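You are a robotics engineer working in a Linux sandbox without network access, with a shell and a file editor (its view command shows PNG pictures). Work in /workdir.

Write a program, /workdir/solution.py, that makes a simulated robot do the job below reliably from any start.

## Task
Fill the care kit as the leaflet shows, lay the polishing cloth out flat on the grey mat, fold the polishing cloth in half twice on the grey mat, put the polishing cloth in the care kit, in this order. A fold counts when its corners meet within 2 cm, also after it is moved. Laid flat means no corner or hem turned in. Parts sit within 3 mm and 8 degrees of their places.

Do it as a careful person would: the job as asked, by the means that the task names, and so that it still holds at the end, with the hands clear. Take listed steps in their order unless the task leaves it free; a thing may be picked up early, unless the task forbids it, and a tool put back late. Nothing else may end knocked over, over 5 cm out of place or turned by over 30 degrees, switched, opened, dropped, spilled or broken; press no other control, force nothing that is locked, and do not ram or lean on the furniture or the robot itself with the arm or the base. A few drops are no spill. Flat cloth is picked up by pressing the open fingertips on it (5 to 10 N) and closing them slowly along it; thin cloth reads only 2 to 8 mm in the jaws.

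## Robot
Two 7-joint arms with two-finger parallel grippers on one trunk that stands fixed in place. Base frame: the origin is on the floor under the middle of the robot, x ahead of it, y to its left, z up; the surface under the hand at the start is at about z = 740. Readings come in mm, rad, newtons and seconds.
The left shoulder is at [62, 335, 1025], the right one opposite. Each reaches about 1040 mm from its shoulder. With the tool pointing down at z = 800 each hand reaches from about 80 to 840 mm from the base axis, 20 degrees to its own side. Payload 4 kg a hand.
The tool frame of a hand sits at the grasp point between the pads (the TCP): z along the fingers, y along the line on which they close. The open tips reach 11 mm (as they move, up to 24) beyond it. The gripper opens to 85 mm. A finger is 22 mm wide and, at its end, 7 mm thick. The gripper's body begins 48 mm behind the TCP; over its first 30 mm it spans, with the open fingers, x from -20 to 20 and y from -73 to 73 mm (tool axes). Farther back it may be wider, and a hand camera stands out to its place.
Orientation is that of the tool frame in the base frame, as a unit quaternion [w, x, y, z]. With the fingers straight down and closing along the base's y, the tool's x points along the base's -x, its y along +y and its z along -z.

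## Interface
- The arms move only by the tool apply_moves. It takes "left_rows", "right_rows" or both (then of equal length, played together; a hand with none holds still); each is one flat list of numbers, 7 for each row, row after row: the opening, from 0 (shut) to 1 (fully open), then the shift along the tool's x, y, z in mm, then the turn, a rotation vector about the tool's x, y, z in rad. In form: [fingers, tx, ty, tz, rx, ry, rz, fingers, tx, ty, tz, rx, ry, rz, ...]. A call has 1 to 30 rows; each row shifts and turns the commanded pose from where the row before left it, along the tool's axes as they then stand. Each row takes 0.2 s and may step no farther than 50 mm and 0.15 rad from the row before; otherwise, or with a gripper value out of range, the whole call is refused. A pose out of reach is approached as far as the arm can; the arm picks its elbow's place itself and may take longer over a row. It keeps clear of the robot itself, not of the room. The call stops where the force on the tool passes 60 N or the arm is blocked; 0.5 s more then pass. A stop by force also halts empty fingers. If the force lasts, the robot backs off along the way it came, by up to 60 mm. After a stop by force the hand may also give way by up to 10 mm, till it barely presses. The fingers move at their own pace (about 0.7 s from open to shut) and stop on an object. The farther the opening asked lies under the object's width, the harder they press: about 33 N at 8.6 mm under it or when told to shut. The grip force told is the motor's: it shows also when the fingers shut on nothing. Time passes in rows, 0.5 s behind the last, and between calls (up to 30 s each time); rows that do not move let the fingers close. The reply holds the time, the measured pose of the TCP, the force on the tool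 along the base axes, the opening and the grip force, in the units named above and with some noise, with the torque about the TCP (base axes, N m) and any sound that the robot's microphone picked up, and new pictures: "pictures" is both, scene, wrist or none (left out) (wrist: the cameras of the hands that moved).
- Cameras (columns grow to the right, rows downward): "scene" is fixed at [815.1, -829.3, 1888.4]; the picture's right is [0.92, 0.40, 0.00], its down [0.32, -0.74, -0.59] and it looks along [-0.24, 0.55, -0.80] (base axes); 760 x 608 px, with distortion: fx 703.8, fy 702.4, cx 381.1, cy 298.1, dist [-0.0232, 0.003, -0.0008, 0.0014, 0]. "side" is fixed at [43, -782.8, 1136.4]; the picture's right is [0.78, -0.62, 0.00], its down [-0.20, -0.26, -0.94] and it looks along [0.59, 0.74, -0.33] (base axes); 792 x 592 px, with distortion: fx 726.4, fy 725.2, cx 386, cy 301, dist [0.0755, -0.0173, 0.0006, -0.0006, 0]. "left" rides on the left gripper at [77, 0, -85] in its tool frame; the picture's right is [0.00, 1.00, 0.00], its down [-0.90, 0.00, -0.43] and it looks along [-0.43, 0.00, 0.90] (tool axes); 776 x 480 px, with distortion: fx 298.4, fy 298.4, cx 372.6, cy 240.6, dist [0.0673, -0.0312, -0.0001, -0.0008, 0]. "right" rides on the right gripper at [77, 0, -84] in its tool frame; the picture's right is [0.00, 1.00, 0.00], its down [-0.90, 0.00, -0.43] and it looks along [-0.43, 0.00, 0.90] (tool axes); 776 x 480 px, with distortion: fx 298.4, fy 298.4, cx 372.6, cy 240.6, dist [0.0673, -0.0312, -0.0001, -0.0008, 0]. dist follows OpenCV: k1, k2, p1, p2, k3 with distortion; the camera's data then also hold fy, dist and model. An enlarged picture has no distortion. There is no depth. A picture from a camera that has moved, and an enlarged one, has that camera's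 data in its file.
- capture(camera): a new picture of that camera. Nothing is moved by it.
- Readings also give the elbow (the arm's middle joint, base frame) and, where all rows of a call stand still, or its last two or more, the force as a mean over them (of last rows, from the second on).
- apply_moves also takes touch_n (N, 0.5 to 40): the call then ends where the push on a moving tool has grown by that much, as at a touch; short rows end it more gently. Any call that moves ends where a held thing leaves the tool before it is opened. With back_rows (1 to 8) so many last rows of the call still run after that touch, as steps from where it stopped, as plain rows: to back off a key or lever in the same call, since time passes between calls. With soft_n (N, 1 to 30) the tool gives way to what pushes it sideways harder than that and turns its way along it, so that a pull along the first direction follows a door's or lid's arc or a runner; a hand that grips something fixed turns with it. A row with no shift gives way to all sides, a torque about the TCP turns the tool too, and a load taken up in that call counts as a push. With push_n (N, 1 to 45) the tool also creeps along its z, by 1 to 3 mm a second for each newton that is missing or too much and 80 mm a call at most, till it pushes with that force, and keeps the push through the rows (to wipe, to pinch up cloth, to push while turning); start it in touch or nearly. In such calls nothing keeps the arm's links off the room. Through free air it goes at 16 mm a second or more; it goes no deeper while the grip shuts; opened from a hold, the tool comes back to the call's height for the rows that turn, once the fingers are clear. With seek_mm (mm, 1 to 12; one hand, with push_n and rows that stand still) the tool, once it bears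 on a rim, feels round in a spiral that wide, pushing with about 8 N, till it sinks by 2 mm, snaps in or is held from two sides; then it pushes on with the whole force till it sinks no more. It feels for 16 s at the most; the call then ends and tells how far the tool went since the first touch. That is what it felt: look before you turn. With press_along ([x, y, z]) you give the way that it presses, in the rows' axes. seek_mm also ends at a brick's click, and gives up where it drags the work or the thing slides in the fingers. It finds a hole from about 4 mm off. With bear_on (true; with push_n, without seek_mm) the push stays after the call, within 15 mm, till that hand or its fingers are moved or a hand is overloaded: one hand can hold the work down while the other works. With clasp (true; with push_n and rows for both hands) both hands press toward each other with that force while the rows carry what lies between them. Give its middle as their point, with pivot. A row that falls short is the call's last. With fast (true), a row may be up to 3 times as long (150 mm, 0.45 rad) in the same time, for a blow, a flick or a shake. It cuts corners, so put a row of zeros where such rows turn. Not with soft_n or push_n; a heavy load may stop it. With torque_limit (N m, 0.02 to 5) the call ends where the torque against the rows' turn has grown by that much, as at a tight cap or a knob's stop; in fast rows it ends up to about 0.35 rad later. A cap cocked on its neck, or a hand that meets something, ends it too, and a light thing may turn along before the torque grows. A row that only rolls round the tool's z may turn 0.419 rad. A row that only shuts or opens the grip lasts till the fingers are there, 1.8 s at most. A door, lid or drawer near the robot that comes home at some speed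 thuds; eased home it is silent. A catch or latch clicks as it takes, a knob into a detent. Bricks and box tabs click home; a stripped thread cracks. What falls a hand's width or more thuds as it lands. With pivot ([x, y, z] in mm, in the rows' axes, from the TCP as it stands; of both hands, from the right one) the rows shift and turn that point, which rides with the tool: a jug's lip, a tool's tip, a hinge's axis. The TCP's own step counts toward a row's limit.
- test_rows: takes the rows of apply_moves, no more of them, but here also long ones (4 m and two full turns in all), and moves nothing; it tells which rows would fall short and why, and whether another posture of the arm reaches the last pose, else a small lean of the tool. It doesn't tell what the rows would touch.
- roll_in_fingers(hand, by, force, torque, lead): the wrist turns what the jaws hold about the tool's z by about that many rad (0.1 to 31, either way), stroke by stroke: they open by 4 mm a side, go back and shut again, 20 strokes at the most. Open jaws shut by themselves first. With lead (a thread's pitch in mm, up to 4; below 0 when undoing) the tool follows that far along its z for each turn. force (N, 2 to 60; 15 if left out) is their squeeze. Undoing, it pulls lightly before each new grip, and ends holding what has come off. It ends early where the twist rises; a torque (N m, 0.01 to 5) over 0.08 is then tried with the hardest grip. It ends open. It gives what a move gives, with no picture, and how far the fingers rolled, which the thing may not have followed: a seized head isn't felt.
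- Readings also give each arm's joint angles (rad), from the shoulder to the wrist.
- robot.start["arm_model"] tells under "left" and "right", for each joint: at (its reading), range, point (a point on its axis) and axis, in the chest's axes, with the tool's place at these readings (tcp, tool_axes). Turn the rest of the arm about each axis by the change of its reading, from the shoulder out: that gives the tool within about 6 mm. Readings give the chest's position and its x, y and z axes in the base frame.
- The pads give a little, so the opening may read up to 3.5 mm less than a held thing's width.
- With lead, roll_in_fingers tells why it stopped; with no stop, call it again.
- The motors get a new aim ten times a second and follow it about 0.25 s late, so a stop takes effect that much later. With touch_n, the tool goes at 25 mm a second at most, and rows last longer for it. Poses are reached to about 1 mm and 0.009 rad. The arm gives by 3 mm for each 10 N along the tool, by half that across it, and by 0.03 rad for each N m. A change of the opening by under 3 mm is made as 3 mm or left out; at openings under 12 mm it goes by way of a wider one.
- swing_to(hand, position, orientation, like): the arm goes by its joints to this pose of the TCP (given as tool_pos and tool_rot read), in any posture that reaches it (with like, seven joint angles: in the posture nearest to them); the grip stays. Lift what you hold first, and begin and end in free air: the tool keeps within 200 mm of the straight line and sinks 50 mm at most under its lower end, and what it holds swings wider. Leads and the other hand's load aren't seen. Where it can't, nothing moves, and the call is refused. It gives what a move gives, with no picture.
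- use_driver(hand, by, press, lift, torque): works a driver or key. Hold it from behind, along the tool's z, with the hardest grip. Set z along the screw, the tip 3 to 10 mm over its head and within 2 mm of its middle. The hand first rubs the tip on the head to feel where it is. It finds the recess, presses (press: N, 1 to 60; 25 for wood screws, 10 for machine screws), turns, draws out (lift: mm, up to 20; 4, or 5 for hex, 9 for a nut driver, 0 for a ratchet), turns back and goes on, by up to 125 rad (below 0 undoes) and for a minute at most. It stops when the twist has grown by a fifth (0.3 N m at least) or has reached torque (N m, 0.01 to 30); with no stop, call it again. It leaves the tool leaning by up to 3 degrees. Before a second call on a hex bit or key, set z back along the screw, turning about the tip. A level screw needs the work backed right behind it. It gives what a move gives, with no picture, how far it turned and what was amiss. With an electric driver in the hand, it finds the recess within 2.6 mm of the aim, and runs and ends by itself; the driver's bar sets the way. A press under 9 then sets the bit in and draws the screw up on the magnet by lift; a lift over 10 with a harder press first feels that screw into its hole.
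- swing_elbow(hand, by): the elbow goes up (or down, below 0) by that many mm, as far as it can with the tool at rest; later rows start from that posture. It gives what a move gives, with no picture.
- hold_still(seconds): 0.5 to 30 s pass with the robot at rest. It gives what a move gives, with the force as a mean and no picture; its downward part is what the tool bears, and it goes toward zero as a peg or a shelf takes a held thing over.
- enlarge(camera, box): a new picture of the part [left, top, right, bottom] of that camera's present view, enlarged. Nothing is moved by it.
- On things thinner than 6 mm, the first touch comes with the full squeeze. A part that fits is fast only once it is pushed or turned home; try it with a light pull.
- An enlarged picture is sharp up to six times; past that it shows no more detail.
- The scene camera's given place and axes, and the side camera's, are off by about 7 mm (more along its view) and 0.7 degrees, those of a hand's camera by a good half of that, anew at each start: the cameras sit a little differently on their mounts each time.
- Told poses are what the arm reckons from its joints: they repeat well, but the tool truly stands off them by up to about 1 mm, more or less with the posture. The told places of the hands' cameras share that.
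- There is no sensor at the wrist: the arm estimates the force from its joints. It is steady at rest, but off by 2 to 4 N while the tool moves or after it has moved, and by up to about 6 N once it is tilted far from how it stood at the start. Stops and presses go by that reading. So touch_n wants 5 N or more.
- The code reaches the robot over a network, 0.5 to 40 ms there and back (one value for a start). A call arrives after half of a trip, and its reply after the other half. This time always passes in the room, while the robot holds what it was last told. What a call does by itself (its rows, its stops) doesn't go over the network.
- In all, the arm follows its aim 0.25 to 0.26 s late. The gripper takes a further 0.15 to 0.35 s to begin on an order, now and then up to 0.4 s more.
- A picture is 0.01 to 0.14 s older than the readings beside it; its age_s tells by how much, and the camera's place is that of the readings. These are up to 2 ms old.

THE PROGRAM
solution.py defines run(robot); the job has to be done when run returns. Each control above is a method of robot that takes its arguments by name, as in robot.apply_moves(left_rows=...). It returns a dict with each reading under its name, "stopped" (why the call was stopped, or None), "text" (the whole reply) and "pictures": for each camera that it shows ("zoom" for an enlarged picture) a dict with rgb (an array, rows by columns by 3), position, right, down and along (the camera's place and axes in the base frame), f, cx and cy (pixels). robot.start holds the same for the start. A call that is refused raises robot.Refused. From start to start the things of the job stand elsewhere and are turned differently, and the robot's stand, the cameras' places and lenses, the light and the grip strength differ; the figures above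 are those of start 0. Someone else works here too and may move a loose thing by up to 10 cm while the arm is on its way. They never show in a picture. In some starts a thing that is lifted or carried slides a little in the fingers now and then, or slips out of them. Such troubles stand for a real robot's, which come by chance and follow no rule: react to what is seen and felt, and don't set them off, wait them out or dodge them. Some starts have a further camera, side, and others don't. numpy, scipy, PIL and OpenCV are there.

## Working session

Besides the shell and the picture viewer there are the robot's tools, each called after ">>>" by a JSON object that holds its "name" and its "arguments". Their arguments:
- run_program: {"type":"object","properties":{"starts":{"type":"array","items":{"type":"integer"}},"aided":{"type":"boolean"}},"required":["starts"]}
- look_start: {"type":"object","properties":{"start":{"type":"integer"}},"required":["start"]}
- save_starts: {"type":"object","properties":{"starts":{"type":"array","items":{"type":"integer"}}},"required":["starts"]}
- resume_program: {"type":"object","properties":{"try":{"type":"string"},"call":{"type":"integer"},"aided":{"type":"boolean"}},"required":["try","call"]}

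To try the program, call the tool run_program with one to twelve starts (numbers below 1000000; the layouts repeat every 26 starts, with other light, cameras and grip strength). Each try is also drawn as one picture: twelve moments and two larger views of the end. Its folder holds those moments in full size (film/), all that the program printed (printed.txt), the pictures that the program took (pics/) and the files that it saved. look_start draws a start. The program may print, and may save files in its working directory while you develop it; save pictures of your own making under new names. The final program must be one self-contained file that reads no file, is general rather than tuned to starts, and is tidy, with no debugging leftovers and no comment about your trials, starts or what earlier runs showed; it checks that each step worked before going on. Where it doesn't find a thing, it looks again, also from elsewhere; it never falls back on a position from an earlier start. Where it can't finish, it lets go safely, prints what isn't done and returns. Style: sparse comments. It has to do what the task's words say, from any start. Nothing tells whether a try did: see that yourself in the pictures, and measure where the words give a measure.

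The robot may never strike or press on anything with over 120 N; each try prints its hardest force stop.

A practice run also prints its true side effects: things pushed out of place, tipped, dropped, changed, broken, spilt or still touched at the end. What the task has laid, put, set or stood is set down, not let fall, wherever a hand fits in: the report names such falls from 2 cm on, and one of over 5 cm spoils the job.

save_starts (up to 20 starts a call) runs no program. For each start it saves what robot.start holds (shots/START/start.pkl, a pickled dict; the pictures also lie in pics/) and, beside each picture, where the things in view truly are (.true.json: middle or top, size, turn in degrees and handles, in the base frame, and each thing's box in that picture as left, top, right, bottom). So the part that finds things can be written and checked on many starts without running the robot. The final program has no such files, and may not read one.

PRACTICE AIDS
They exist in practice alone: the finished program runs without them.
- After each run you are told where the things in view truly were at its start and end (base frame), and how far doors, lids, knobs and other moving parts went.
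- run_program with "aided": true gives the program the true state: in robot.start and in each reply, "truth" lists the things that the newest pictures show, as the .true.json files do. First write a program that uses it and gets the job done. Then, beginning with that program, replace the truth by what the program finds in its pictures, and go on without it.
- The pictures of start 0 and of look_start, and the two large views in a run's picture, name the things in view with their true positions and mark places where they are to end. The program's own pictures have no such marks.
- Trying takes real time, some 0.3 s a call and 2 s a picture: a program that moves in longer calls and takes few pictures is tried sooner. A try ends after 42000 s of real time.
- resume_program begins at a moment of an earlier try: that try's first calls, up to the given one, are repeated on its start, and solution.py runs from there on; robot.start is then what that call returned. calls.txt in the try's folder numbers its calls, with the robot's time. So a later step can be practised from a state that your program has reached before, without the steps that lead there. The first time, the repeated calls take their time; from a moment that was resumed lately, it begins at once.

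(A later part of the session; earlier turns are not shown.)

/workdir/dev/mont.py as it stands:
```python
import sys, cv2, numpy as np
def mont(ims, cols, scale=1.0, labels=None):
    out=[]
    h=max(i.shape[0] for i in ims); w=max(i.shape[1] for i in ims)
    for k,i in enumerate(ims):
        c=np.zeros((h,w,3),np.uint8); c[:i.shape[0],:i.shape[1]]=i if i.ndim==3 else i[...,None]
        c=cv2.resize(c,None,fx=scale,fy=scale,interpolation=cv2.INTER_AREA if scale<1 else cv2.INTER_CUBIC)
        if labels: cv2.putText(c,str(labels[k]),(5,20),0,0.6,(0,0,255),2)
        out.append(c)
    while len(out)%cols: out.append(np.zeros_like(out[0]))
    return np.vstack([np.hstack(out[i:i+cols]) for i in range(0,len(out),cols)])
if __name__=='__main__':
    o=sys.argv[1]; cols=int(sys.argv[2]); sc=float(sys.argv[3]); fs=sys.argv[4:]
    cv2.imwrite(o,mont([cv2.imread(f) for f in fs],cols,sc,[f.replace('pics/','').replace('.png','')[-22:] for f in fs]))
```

```bash
cd /workdir && cat src/a_base.py src/e_cloth_sight.py src/f_arms.py
```

```text
"""Fill the care kit, spread the polishing cloth, fold it twice and lay it in the kit."""
import contextlib
import math
import re
from collections import namedtuple

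import cv2
import numpy as np
from scipy import ndimage
from scipy.optimize import least_squares, minimize
from scipy.spatial.transform import Rotation

HANDS = ("left", "right")
SIDE = {"left": 1, "right": -1}
TABLE = 740.0
UP = np.array([0.0, 0.0, 1.0])


class Trouble(Exception):
    """A step that could not be done."""


def vec(*values):
    return np.array(values, float)


def norm(v):
    return float(np.linalg.norm(v))


def unit(v):
    return v / max(norm(v), 1e-9)


def level(p, z=0.0):
    return vec(p[0], p[1], z)


def heading(degrees):
    return vec(math.cos(math.radians(degrees)), math.sin(math.radians(degrees)), 0)


def bearing(v):
    return math.degrees(math.atan2(v[1], v[0]))


def wrap(angle, period=360):
    return (angle + period / 2) % period - period / 2


def turn(axis, degrees):
    return Rotation.from_rotvec(unit(axis) * math.radians(degrees)).as_matrix()


def aim(azimuth=0.0, lean=0.0):
    """Tool axes with the camera on the azimuth side and the fingers leaning that way."""
    return Rotation.from_euler("ZY", [azimuth, -lean], degrees=True).as_matrix() @ np.diag([1.0, -1.0, -1.0])


def tip_length(width):
    return math.sqrt(57.15 ** 2 - (width / 2 - 6) ** 2) - 32.83


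def circle(count):
    angles = np.arange(count) * 2 * math.pi / count
    return np.stack([np.cos(angles), np.sin(angles), np.zeros(count)], 1)


# ---------------------------------------------------------------- seeing the cloth

CLOTH, CLOTH_SIZE = TABLE + 1, 300.0

Tip = namedtuple("Tip", "place index angle inward")


def yellowness(rgb):
    return (rgb[..., :2].min(2) - rgb[..., 2]) / (rgb.max(2) + 10)


def cloth_mask(views, chart):
    """Where every view that has a clear look shows yellow."""
    least = np.full(chart.points.shape[:2], np.inf)
    for view in views:
        tone = view.sample(yellowness(cv2.GaussianBlur(view.rgb, (0, 0), 0.7)), chart.points)
        least = np.minimum(least, np.where(view.sample(view.clear, chart.points) > 0.99, tone, np.inf))
    least[np.isinf(least)] = 0
    disc = cv2.getStructuringElement(cv2.MORPH_ELLIPSE, (11, 11))
    core = cv2.dilate(cv2.erode(np.uint8(least > 0.36), np.ones((3, 3))), disc, iterations=2)
    return cv2.morphologyEx(core & (least > 0.2), cv2.MORPH_CLOSE, disc)


class Outline:
    """The cloth's rim as seen from above: a point every millimetre, counter-clockwise."""

    def __init__(self, views, centre, azimuth=0.0):
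        chart = Chart(centre, (340, 460), 1.0)
        mask = cloth_mask(views, chart)
        self.inside = chart.points[cv2.distanceTransform(mask, cv2.DIST_L2, 3) > 22] - UP
        rims = cv2.findContours(mask, cv2.RETR_EXTERNAL, cv2.CHAIN_APPROX_NONE)[0]
        rim = max(rims, key=cv2.contourArea, default=None)
        self.area = 0.0 if rim is None else cv2.contourArea(rim) / CLOTH_SIZE ** 2
        if self.area < 0.04:
            raise Trouble("the cloth is not to be seen")
        rim = ndimage.gaussian_filter1d(rim[:, 0].astype(float), 1.2, axis=0, mode="wrap")
        points = chart.place(rim[:, 1], rim[:, 0]) - UP
        if np.cross(points, np.roll(points, -1, 0))[:, 2].sum() < 0:
            points = points[::-1]
        run = np.cumsum(np.linalg.norm(points - np.roll(points, 1, 0), axis=1))
        self.points = np.stack([np.interp(np.arange(int(run[-1])), run, p, period=run[-1]) for p in points.T], 1)
        self.centre = self.points.mean(0)

        # Sides and corners of the box-like shape, from the far left corner round by the left side.
        self.azimuth = azimuth + wrap(cv2.minAreaRect(self.points[:, :2].astype(np.float32))[2] - azimuth, 90)
        ends = [self.extreme(self.azimuth + 45 + 90 * k) for k in range(4)]
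        self.corners = self.points[ends]
        self.sides = [self.between(a, b) for a, b in zip(ends, np.roll(ends, -1))]
        self.lengths = np.linalg.norm(self.corners - np.roll(self.corners, -1, 0), axis=1)

    def extreme(self, azimuth):
        return int(np.argmax(self.points @ heading(azimuth)))

    def along(self, index, steps):
        return unit(self.points[(index + steps) % len(self.points)] - self.points[index])

    def between(self, first, last):
        return np.roll(self.points, -first, 0)[:(last - first) % len(self.points) + 1]

    def middle(self, side):
        points = self.sides[side]
        return points[len(points) // 2]

    def tips(self, scale=18):
        ahead, behind = (np.roll(self.points, s, 0) - self.points for s in (-scale, scale))
        angle = np.degrees(np.arctan2(np.cross(ahead, behind)[:, 2], (ahead * behind).sum(1))) % 360
        sharpest = ndimage.minimum_filter1d(angle, 2 * scale, mode="wrap")
        return [Tip(self.points[i], i, angle[i], unit(unit(ahead[i]) + unit(behind[i])))
                for i in np.flatnonzero((angle == sharpest) & (angle < 128))]

    def breadth(self, tip):
        """The angle that the rim makes well behind a tip; a corner that lies doubled is narrow."""
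        ways = [self.points[(tip.index + 90 * s) % len(self.points)] - self.points[(tip.index + 15 * s) % len(self.points)] for s in (-1, 1)]
        return (bearing(ways[0]) - bearing(ways[1])) % 360

    def ends(self, ahead):
        """Left and right end of the far (1) or near (-1) edge; a ripple's tip stands out ahead, not aside."""
        return [self.points[self.extreme(self.azimuth + SIDE[hand] * (90 - 28 * ahead))] for hand in HANDS]

    def line(self, side):
        """A point on the side's middle part and the unit vector along it."""
        points = self.sides[side]
        points = points[len(points) // 5:len(points) - len(points) // 5]
        return points.mean(0), unit(np.arange(len(points)) @ (points - points.mean(0)))

    def is_open(self):
        """All four corners are out; ripples may remain."""
        return self.area > 0.83 and self.lengths.min() > 225

    def is_sharp(self, corner):
        return any(tip.angle < 112 and norm(tip.place - self.corners[corner]) < 5 for tip in self.tips())

    def is_flat(self):
        return self.area > 0.92 and self.lengths.min() > 277 and all(map(self.is_sharp, range(4)))

    def is_strip(self):
        """Halves that miss each other make the shape longer or wider."""
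        return self.area > 0.44 and 280 < self.lengths[::2].min() and (self.lengths < (313, 158, 313, 158)).all()

    def is_square(self):
        return 0.21 < self.area < 0.266 and 122 < self.lengths.min() and self.lengths.max() < 161


# ---------------------------------------------------------------- motion

SHOULDER = {"left": vec(62, 335, 1025), "right": vec(62, -335, 1025)}
WRIST, WRIST_RANGE = 309.5, (285, 706)
EASY_JOINTS = [-0.3, 0.5, -0.8, 1.8, 0.6, 0.9, -0.9]
PATIENCE = 1300.0

Pose = namedtuple("Pose", "place axes width", defaults=(None, None, None))


class Blocked(Trouble):
    """A move was stopped by force or fell short."""


class Slipped(Trouble):
    """What was held is no longer in the fingers."""


def touching(point, axes, width=0.0):
    """The pose that puts the lowest edge of the fingertips at the point."""
    rise = 11 * abs(axes[2, 0]) + (width / 2 + 5) * abs(axes[2, 1])
    shift = level(axes[:, 0]) * 6 * np.clip(axes[2, 0] * 4, -1, 1)
    return Pose(point - axes[:, 2] * tip_length(width) + UP * rise + shift, axes, width)


def stretch(hand, pose):
    return norm(pose.place - WRIST * pose.axes[:, 2] - SHOULDER[hand])


def in_reach(hand, pose):
    return WRIST_RANGE[0] < stretch(hand, pose) < WRIST_RANGE[1]


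def least_lean(hand, point, azimuth, least):
    return next((lean for lean in range(least, 60, 2) if stretch(hand, touching(point, aim(azimuth, lean))) < WRIST_RANGE[1]), 60)


class Arms:
    """Moves the hands through legs: dicts of hand -> Pose, with optional "step" (mm a row) and "rows"."""

    def __init__(self, robot):
        self.robot, self.reply, self.attempts = robot, robot.start, 0
        self.mounts = {hand: np.zeros(6) for hand in HANDS}
        self.goal = {hand: self.pose(hand) for hand in HANDS}

    def read(self, hand, name):
        return self.reply[f"{hand}_{name}"]

    def pose(self, hand):
        w, x, y, z = self.read(hand, "tool_rot")
        return Pose(vec(*self.read(hand, "tool_pos")), Rotation.from_quat([x, y, z, w]).as_matrix(),
                    min(self.read(hand, "grip_width"), 85.0))

    def moved(self, hand, shift, width=None):
        return Pose(self.goal[hand].place + shift, None, width)

    def split(self, legs, step):
        now = {hand: self.goal[hand] for hand in HANDS if any(hand in leg for leg in legs)}
        path = []
        for leg in legs:
            end = {hand: Pose(*(a if b is None else b for a, b in zip(now[hand], leg.get(hand, Pose())))) for hand in now}
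            spin = {hand: Rotation.from_matrix(now[hand].axes.T @ end[hand].axes).as_rotvec() for hand in now}
            count = math.ceil(max([leg.get("rows", 1)] + [norm(v) / 0.14 for v in spin.values()]
                                  + [norm(end[hand].place - now[hand].place) / leg.get("step", step) for hand in now]))
            for s in np.arange(1, count + 1) / count:
                path.append({hand: Pose(a.place + (end[hand].place - a.place) * s,
                                        a.axes @ Rotation.from_rotvec(spin[hand] * s).as_matrix(),
                                        a.width + (end[hand].width - a.width) * s) for hand, a in now.items()})
            now = end
        return path

    def rows(self, path):
        rows = {}
        for hand in path[0]:
            last, flat = self.goal[hand], []
            for pose in (entry[hand] for entry in path):
                flat += [np.clip(pose.width / 85, 0, 1), *(last.axes.T @ (pose.place - last.place)),
                         *Rotation.from_matrix(last.axes.T @ pose.axes).as_rotvec()]
                last = pose
            rows[hand + "_rows"] = [float(v) for v in flat]
        return rows

    def resync(self, hands, exact):
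        """Takes the measured pose for the commanded one; unless exact, only where they clearly differ."""
        for hand in hands:
            goal, now = self.goal[hand], self.pose(hand)
            turned = Rotation.from_matrix(goal.axes.T @ now.axes).magnitude() > 0.015
            self.goal[hand] = Pose(now.place, now.axes if exact or turned else goal.axes, goal.width)

    def go(self, *legs, step=45.0, holding=(), **options):
        """Plays the legs; True if they ran to the end, False if a touch ended them."""
        path, setbacks = self.split(legs, step), 0
        while path:
            batch = path[:30]
            self.reply = self.robot.apply_moves(**self.rows(batch), **options)
            self.goal.update(batch[-1])
            stopped = self.reply["stopped"] or ""
            short = re.search(r"out of reach.*?row (\d+)", self.reply["text"])
            if stopped or short or "push_n" in options:
                self.resync(batch[0], "now the measured" in self.reply["text"])
            row = re.search(r"row (\d+)", stopped) or short
            if stopped and row:
                for hand, pose in batch[min(int(row[1]), len(batch)) - 1].items():
                    self.goal[hand] = self.goal[hand]._replace(width=pose.width)
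            for hand in holding:
                if not self.holds(hand):
                    raise Slipped(f"the {hand} hand lost its hold")
            if stopped and "left the tool" not in stopped:
                if "touch_n" in options or "push_n" in options:
                    return False
                raise Blocked(stopped)
            if not row:
                path = path[30:]
                continue
            setbacks += 1
            if setbacks > 6:
                raise Blocked("a pose is out of reach")
            path = path[int(row[1]) - bool(stopped):]
            if path:
                path = self.split([path[0]], step) + path[1:]
        return True

    def holds(self, hand):
        """Shut fingers hold cloth if they stand apart at all; fingers round a part, if they press."""
        return 0.8 < self.read(hand, "grip_width") < 16 if self.goal[hand].width < 1 else self.read(hand, "finger_force") > 4

    def release(self):
        """Lowers what is still held until it bears on something, opens the hands and lifts them."""
        for hand in HANDS:
            if self.holds(hand):
                self.go({hand: Pose(level(self.goal[hand].place, TABLE + 25)), "step": 6}, touch_n=6)
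            if self.goal[hand].width < 85:
                self.go({hand: Pose(width=min(85, self.pose(hand).width + 14)), "rows": 4}, *self.risen(hand))

    def risen(self, *hands, height=125):
        """The leg, if one is needed, that lifts the hands clear of the things on the table."""
        places = {hand: self.goal[hand].place for hand in hands}
        leg = {hand: Pose(level(place, TABLE + height)) for hand, place in places.items() if place[2] < TABLE + height - 5}
        return [{**leg, "step": 25}] if leg else []

    def check_time(self):
        """Ends a loop of attempts that leads nowhere."""
        self.attempts += 1
        if self.attempts > 150 or self.reply["t"] > PATIENCE:
            raise Trouble("too many attempts have failed")

    def tension(self):
        return (self.read("right", "contact_force")[1] - self.read("left", "contact_force")[1]) / 2

    def look(self, *legs, free=True, **options):
        """Moves, lets the arms settle and gives the views of the hands that moved."""
        hands = [hand for hand in HANDS if any(hand in leg for leg in legs)]
        path = self.split(legs + ({hands[0]: Pose()},), options.pop("step", 45.0))
        if len(path) > 30:
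            self.go(*path[:-1], **options)
            path = path[-1:]
        self.go(*path, pictures="wrist", **options)
        self.resync([hand for hand in hands if free and norm(self.pose(hand).place - self.goal[hand].place) > 2], False)
        pictures = self.reply["pictures"]
        return {hand: View(pictures.get(hand) or self.robot.capture(camera=hand)["pictures"][hand],
                           self.mounts[hand], self.pose(hand)) for hand in hands}

    def at_ease(self, hand):
        """The elbow is up or a little out, and neither shoulder nor wrist is bent backward."""
        now, joints = self.pose(hand), self.read(hand, "joint angles")
        line = unit(now.place - WRIST * now.axes[:, 2] - SHOULDER[hand])
        out, elbow = unit(np.cross(UP, line)), self.read(hand, "elbow") - SHOULDER[hand]
        swivel = math.degrees(math.atan2(SIDE[hand] * elbow @ out, elbow @ np.cross(line, out)))
        return -15 < swivel < 45 and joints[1] > 0 and joints[5] > 0 and abs(joints[6] - EASY_JOINTS[6]) < 2

    def swing(self, hand, pose):
        """Takes the arm to the pose in its easy posture; False where it can't get there that way."""
        x, y, z, w = Rotation.from_matrix(pose.axes).as_quat().tolist()
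        try:
            self.reply = self.robot.swing_to(hand=hand, position=pose.place.tolist(), orientation=[w, x, y, z], like=EASY_JOINTS)
        except self.robot.Refused:
            return False
        self.goal[hand] = self.goal[hand]._replace(place=pose.place, axes=pose.axes)
        if self.reply["stopped"]:
            self.resync([hand], True)
        return not self.reply["stopped"]

    def ease(self):
        for hand in HANDS:
            if not self.at_ease(hand) and not self.swing(hand, self.goal[hand]):
                with contextlib.suppress(self.robot.Refused):
                    self.reply = self.robot.swing_elbow(hand=hand, by=400)

    def facing(self, hand, azimuth):
        """Legs that roll the upright hand to the azimuth by the way that unwinds the wrist."""
        now = bearing(self.goal[hand].axes[:, 0])
        wound = -SIDE[hand] * math.degrees(self.read(hand, "joint angles")[6])
        change = min((wrap(azimuth - now) + k for k in (0, 360, -360)), key=lambda c: abs(wound + c))
        return [{hand: Pose(None, aim(now + change * s))} for s in (0.5, 1)]
```

```bash
cd /workdir && cat dev/spy.py dev/wc.py dev/w0.py dev/v0.py dev/w6.py dev/w7.py dev/w3.py dev/rl.py; tail -3 solution.py
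```

```text
# ---- development only
import os, pickle, time
TRUTH = {}
np.set_printoptions(precision=1, suppress=True, linewidth=200)
def log(*a):
    with open("log.txt", "a") as f: print(*a, file=f)
def startno(): return int(re.search(r"start(\d+)", os.getcwd())[1])
def say(arms, tag, *hands):
    r = arms.reply
    log(f"[{arms.robot.n}] t={r['t']} {tag}", *[f"| {h[0]} p={r[h+'_tool_pos']} F={r[h+'_contact_force']} w={r[h+'_grip_width']} gf={r[h+'_finger_force']}" for h in hands])
def snap(arms, centre, half=170):
    c = arms.robot.start['pictures'].get('side')
    if c is None: return
    d = centre - c["position"]; z = d @ c["along"]; u, v = c["cx"] + c["f"] * d @ c["right"] / z, c["cy"] + c["f"] * d @ c["down"] / z
    k = half * c["f"] / z; H, W = c["rgb"].shape[:2]
    try: arms.robot.enlarge(camera='side', box=[int(max(0, u - k)), int(max(0, v - k * .78)), int(min(W, u + k)), int(min(H, v + k * .78))])
    except Exception as e: log('snap', e)
class Spy:
    def __init__(self, robot): self.robot, self.start, self.n, self.Refused = robot, robot.start, 0, robot.Refused; self.note(robot.start, 'start')
    def note(self, r, name):
        for t in r.get("truth") or []: TRUTH[t["name"] + ("_top" if "top" in t else "")] = t
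        extra = [l[:260] for l in r["text"].split("\n") if not l.startswith(("left_", "right_", "chest", "t:")) and "joints allow" not in l and l.strip() and name not in ('start', 'enlarge', 'capture')]
        if extra: log(f"    <{self.n}>", *extra)
        if r.get("pictures") and name != 'enlarge':
            slim = {k: v for k, v in r.items() if k != 'pictures'}
            slim['pictures'] = {c: {k: v for k, v in p.items() if k != 'rgb'} for c, p in r['pictures'].items()}
            pickle.dump((slim, dict(TRUTH)), open(f"r{self.n:03d}.pkl", "wb"))
    def __getattr__(self, name):
        def call(**kw):
            r = getattr(self.robot, name)(**kw); self.n += 1; self.note(r, name); return r
        return call
def ints(a): return np.round(a).astype(int).tolist()
def tc():
    c = TRUTH['polishing cloth']; return np.array(c['own_corners'], float), c
def cloth_truth():
    if 'polishing cloth' not in TRUTH: return ''
    C, c = tc(); P = C[:, :2]
    return f"T {ints(P)} open={c['lies_open']} top={c['top_z']:.0f} max={max(norm(a - b) for a in P for b in P):.0f}"
def traced(cls, name, after=None):
    old = getattr(cls, name, None)
    if old is None: return
    def new(self, *a, **k):
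        if after is None: log(f"[{self.arms.robot.n}] t={self.arms.reply['t']} {name}")
        r = old(self, *a, **k)
        if after: after(self, r, *a, **k)
        return r
    setattr(cls, name, new)
def widths(arms): return ' '.join(f"{h[0]}={arms.read(h, 'grip_width')}/{arms.read(h, 'finger_force'):.0f}" for h in HANDS)
def seen(self, o, *a, **k): log(f"  [{self.arms.robot.n}] see A={o.area:.3f} L={ints(o.lengths)} tips={[int(t.angle) for t in o.tips()]}", cloth_truth())
for name in ('spread', 'tug', 'shake_out', 'put_down', 'fold_once', 'fold_twice', 'stow', 'flatten', 'untuck'): traced(Folder, name)
traced(Folder, 'look', seen); traced(Folder, 'stow', seen)
traced(Folder, 'pinch', lambda self, r, grip, width, *a, **k: log('   pinch', width, widths(self.arms)))
_survey = survey
def survey(arms):
    mat, kit, views = _survey(arms); log('cal', ints(mat), TRUTH['grey mat_top']['top'], arms.mounts); return mat, kit, views
def note(self, tag):
    log('   ', tag, widths(self.arms), ints(tc()[0]))
Folder.note = note
Packer.note = lambda self, tag: log('   ', tag)
def part_truth(part):
    t = TRUTH.get(part.name)
    return t and (vec(*t['centre']), t['tilt'])
def seen_line(part, s):
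    t = part_truth(part)
    if s is None or t is None: return f"{part.colour} seen={s is not None} true={t}"
    return f"{part.colour} at {ints(s.foot)} err={s.foot + s.axis * part.height / 2 - t[0]} tilt={math.degrees(math.acos(np.clip(s.axis[2], -1, 1))):.0f}/{t[1]} s={s.score:.2f}"
def ptrace(name, after=None):
    old = getattr(Packer, name)
    def new(self, *a, **k):
        if after is None: log(f"[{self.arms.robot.n}] t={self.arms.reply['t']} {name}", *[x.colour if isinstance(x, Part) else f"{x.hand[0]} az={x.azimuth:.0f} lean={x.lean} room={x.room:.0f}" for x in a if isinstance(x, (Part, Grip))])
        r = old(self, *a, **k)
        if after: after(self, r, *a, **k)
        return r
    setattr(Packer, name, new)
for name in ('search', 'shift', 'insert'): ptrace(name)
ptrace('__init__', lambda self, r, *a: [log('  survey', seen_line(p, s)) for p, s in self.seen.items()])
for name in ('inspect', 'search'): ptrace(name, lambda self, r, part, *a: log(f'  [{self.arms.robot.n}] saw', seen_line(part, self.seen[part])))
ptrace('take', lambda self, r, part, grip: log('   took', widths(self.arms), part_truth(part)))
_is_seated = is_seated
def is_seated(part, views, foot):
    r = _is_seated(part, views, foot); t = part_truth(part); log('   seated', part.colour, r, *is_seated.last, 'true', t[0] - foot - UP * part.height / 2, t[1]); return r
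def resumed(robot, text):
    robot = Spy(robot); arms = Arms(robot)
    m = eval(re.search(r"cal (\[.*?\]) (\[.*?\])", text)[2]); M = eval(re.search(r"(\{'left.*?\})", text)[1], {'array': np.array})
    for h in HANDS: arms.mounts[h][:] = M[h]; arms.goal[h] = arms.goal[h]._replace(width=85 if arms.goal[h].width > 84 else arms.goal[h].width)
    log(text); mat = Frame(m[0] + 0.5, m[1], 0); return arms, Folder(arms, mat, Frame(mat.x + 92, mat.y - 322, 0))
def snap(arms, centre, half=170, cam='side'):
    if cam not in CAMS:
        try: CAMS[cam] = arms.robot.capture(camera=cam)['pictures'][cam]
        except Exception: CAMS[cam] = None
    c = CAMS[cam]
    if c is None: return
    d = centre - c["position"]; z = d @ c["along"]; u, v = c["cx"] + c["f"] * d @ c["right"] / z, c["cy"] + c["f"] * d @ c["down"] / z
    k = half * c["f"] / z; H, W = c["rgb"].shape[:2]
    arms.robot.enlarge(camera=cam, box=[int(max(0, u - k)), int(max(0, v - k * .78)), int(min(W, u + k)), int(min(H, v + k * .78))])
CAMS = {}
def variant():
    """Counts the runs of this solution, so that several resumes in a row try several variants."""
    mine = int(os.path.basename(os.getcwd())[:3]) if os.path.basename(os.getcwd())[:3].isdigit() else 0
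    return mine - FIRST
class Enough(Exception): pass
V = {}
_reached = Folder.reached
def reached(self, stage, cloth):
    r = _reached(self, stage, cloth)
    if stage: log('   reached', stage, bool(r))
    if not r and (stage > 1 and stage > self.stage and stage != 3 or self.arms.reply['t'] > LIMIT) or stage and self.arms.reply['t'] > LIMIT + 30: raise Enough()
    return r or stage == 3 and stage > self.stage
Folder.reached = reached
def put_down(self):
    log('   MISHAP'); raise Enough()
Folder.put_down = put_down
_go = Arms.go
def go(self, *a, **k):
    try: return _go(self, *a, **k)
    except Trouble as e: log('   MISHAP', repr(e)[:170]); raise
Arms.go = go
_note = Folder.note
def note(self, tag):
    _note(self, tag)
    if tag in ('shut', 'free'):
        p = self.arms.goal['right']; snap(self.arms, level(p.place, TABLE + 15) + vec(0, 50, 0) * (tag == 'free'), 60 if tag == 'shut' else 140)
Folder.note = note
for name in ('brush', 'trail', 'stroke'): traced(Folder, name)
LIMIT = 260
def run(robot):
    robot = Spy(robot); arms = Arms(robot); mat, kit, views = survey(arms); f = Folder(arms, mat, kit); log(V)
    try:
        f.put_away(); log('DONE', arms.reply['t'], tc()[0].tolist())
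    except (Trouble, Enough) as e:
        log('TROUBLE', repr(e)); say(arms, 'trouble', *HANDS)
PATIENCE = 620
VARIANTS = [dict(lift=1.0, z=2), dict(lift=0.0, z=4.5), dict(lift=1.5, z=0)]
_fold_twice = Folder.fold_twice
def fold_twice(self, strip):
    V = VARIANTS[startno() % 3]; log('   ', V); return _fold_twice(self, strip, **V)
Folder.fold_twice = fold_twice
_note2 = Folder.note
def note(self, tag):
    if tag in ('down', 'open', 'ironed'): self.arms.robot.enlarge(camera='right', box=[170, 0, 620, 400])
    _note2(self, tag)
    if tag in ('ironed',): log('      F', [self.arms.read(h, 'contact_force') for h in HANDS])
Folder.note = note
PATIENCE = 750
_reached = Folder.reached
def reached(self, stage, cloth):
    r = _reached(self, stage, cloth)
    if stage: log('   reached', stage, bool(r))
    return r
Folder.reached = reached
_go = Arms.go
def go(self, *a, **k):
    try: return _go(self, *a, **k)
    except Trouble as e: log('   MISHAP', repr(e)[:170]); raise
Arms.go = go
for name in ('brush', 'trail', 'stroke', 'put_away'): traced(Folder, name)
_run = run
def run(robot):
    robot = Spy(robot); _run(robot); log('END', robot.n, cloth_truth())

# prints a run's log from fold 1 on, with the corners relative to the bottom one
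import sys, re, glob, numpy as np
for d in sorted(sum((glob.glob(f'/workdir/runs/{a}*') for a in sys.argv[1:]), [])):
    print('==', d[-12:]); on = False
    for l in open(d + '/log.txt'):
        on = on or l.rstrip().endswith(('fold_once', 'fold_twice', 'stow')) or 'MISHAP' in l
        if not on: continue
        m = re.search(r'\[\[[-\d., \[\]]*\]\]', l)
        if m and len(eval(m[0])) == 4:
            Z = np.array(eval(m[0]), float); C = Z[:, :2]; mx = max(np.linalg.norm(a - b) for a in C for b in C)
            r = ''.join(f'({a:3.0f},{b:3.0f})' for a, b in ((C - C[2])[[3, 0, 1]] if mx < 150 else [C[0] - C[1], C[3] - C[2]]))
            l = l[:m.start()] + f'{C[2].astype(int).tolist()} {r} max={mx:.0f}' + (f' z={(Z[[3, 0, 1], 2] - Z[2, 2]).astype(int).tolist()}' if Z.shape[1] == 3 and mx < 150 else '')
        print(re.sub(r'tips=\[.*?\]', '', l.rstrip())[:170])
    sq = f.fold_twice(f.look(azimuth=-15)); o = f.stow(sq); log(ints(f.kit.local(o.corners)))
FIRST = 88
CAL = "cal [565, -61, 0] [565.0, -60.0, 740.0] {'left': array([ 5.9, -2.4, -4.8,  0.9,  0.5,  0.3]), 'right': array([-1. , -0.3, -1.6, -1. ,  0.5, -1.8])}"
```

>>> {"name": "resume_program", "arguments": {"try": "081_start527", "call": 28, "aided": true}}

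```text
start 527: the program ran to its end; ended at 165 s after 29 calls; force stops 0; side effects: none; picture: runs/088_start527/film.png
truly, at the start (base frame, mm): link tube middle [719.0, 203.0, 769.0], turned 174.0 degrees; cleaner bottle middle [400.0, 178.0, 776.0], turned 180.0 degrees; polish tin middle [541.0, 337.0, 754.0], turned -51.0 degrees; black loupe middle [557.0, 218.0, 757.0], turned 67.0 degrees; polishing cloth middle [546.0, -59.0, 748.0], its own corners [[426.0, -30.0, 741.0], [374.0, -103.0, 742.0], [635.0, -151.0, 741.0], [660.0, 88.0, 742.0]], 44% lying open; grey mat top [565.0, -60.0, 740.0], turned -90.0 degrees; care kit top [507.0, -382.0, 745.0], turned -90.0 degrees; care kit middle [545.0, -382.0, 753.0], turned -90.0 degrees; care kit leaflet middle [848.0, -254.0, 873.0], turned -87.0 degrees
truly, at the end (base frame, mm): link tube middle [719.0, 203.0, 769.0], turned 174.0 degrees; cleaner bottle middle [400.0, 178.0, 776.0], turned 180.0 degrees; polish tin middle [541.0, 337.0, 754.0], turned -51.0 degrees; black loupe middle [557.0, 218.0, 757.0], turned 67.0 degrees; polishing cloth middle [507.0, -395.0, 749.0], its own corners [[555.0, -312.0, 748.0], [553.0, -315.0, 749.0], [546.0, -298.0, 748.0], [555.0, -305.0, 747.0]], 26% lying open; grey mat top [565.0, -60.0, 740.0], turned -90.0 degrees; care kit top [507.0, -382.0, 745.0], turned -90.0 degrees; care kit middle [545.0, -382.0, 753.0], turned -90.0 degrees; steel clamp nut middle [428.0, -744.0, 755.0], turned -90.0 degrees; tool rest middle [495.0, -766.0, 765.0], turned -90.0 degrees; clamp board middle [462.0, -766.0, 753.0], turned -90.0 degrees; brass bearing cap middle [568.0, -770.0, 752.0], turned -90.0 degrees; steel clamp nut middle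 [428.0, -788.0, 755.0], turned -90.0 degrees; brass bearing cap middle [568.0, -826.0, 752.0], turned -90.0 degrees; headstock middle [640.0, -798.0, 769.0], turned -90.0 degrees; care kit leaflet middle [848.0, -254.0, 873.0], turned -87.0 degrees
```

```bash
cd /workdir && ls runs | tail -3 && python dev/rl.py 088 && ls runs/088_start527/pics
```

```text
087_start593
087_start597
088_start527
== 088_start527
[1] t=102.0 fold_twice
   pinch 58 l=6.0/7 r=4.4/2
    bare 0.00 l=6.0/6 r=4.4/3 [701, 33] (  1,  6)( -2, -4) max=255
    hung l=3.2/21 r=2.0/21 [371, 58] (  2,  2)(  8, 10)(  8,  4) max=13 z=[7, 264, 270]
    tail [452.  58.   0.] l=3.2/21 r=2.0/21 [453, 51] (  9,  6)(135, 16)(135, 10) max=136 z=[0, 114, 120]
    down l=3.2/21 r=2.0/21 [453, 51] (  9,  6)( 44, 10)( 44,  3) max=45 z=[0, 18, 24]
    open l=55.9/0 r=56.4/0 [452, 52] ( 10,  5)( 24, 12)( 28,  6) max=29 z=[-1, 9, 10]
    ironed l=14.5/0 r=13.6/0 [452, 52] ( 10,  5)( 15, 11)( 19,  7) max=20 z=[-1, 3, 3]
  [15] see A=0.237 L=[143, 141, 140, 143]  T [452, 52] ( 10,  5)( 15, 11)( 19,  7) max=20
[15] t=135.9 stow
   pinch 54 l=85.2/0 r=4.4/4
    shut l=85.2/0 r=4.4/4 [452, 52] ( 10,  5)( 18, 11)( 18,  7) max=21 z=[-1, 3, 2]
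    tow l=85.2/0 r=4.1/4 [524, -2] ( 11, -3)( 20, -6)( 19, -9) max=21 z=[-1, 3, 3]
    tow l=85.2/0 r=4.1/3 [544, -93] (  9, -6)( 16,-10)( 16,-14) max=21 z=[-1, 3, 3]
    tow l=85.2/0 r=4.1/3 [540, -179] (  9, -6)( 16,-11)( 16,-14) max=21 z=[0, 1, 3]
    tow l=85.2/0 r=4.1/4 [545, -273] ( 10,  0)( 13, -8)( 11,-11) max=16 z=[-13, -10, -9]
    tow l=85.2/0 r=4.1/4 [546, -297] (  9, -7)(  8,-16)(  7,-18) max=19 z=[-2, 1, 1]
    free l=85.2/0 r=24.0/0 [546, -298] (  9, -7)(  9,-14)(  7,-17) max=18 z=[-1, 0, 1]
  [29] see A=0.248 L=[143, 142, 151, 147]  T [546, -298] (  9, -7)(  9,-14)(  7,-17) max=18
[-197, -98] (135, 47)(144, 46) max=211
042_left.json
042_left.png
042_right.json
042_right.png
044_left.json
044_left.png
044_right.json
044_right.png
048_left.json
048_left.png
052_zoom.json
052_zoom.png
053_left.json
053_left.png
053_right.json
053_right.png
056_zoom.json
056_zoom.png
058_zoom.json
058_zoom.png
061_zoom.json
061_zoom.png
062_left.json
062_left.png
062_right.json
062_right.png
063_left.json
063_left.png
063_right.json
063_right.png
064_left.json
064_left.png
064_right.json
064_right.png
069_zoom.json
069_zoom.png
077_zoom.json
077_zoom.png
078_left.json
078_left.png
078_right.json
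078_right.png
079_left.json
079_left.png
079_right.json
079_right.png
```

```bash
cd /workdir && P=runs/088_start527/pics; python dev/mont.py view/m.png 3 0.7 $P/052_zoom.png $P/056_zoom.png $P/058_zoom.png $P/061_zoom.png $P/069_zoom.png $P/077_zoom.png && python dev/mont.py view/m2.png 2 1 $P/062_left.png $P/062_right.png $P/053_left.png $P/053_right.png $P/078_right.png $P/079_right.png
```

```text
(no output)
```

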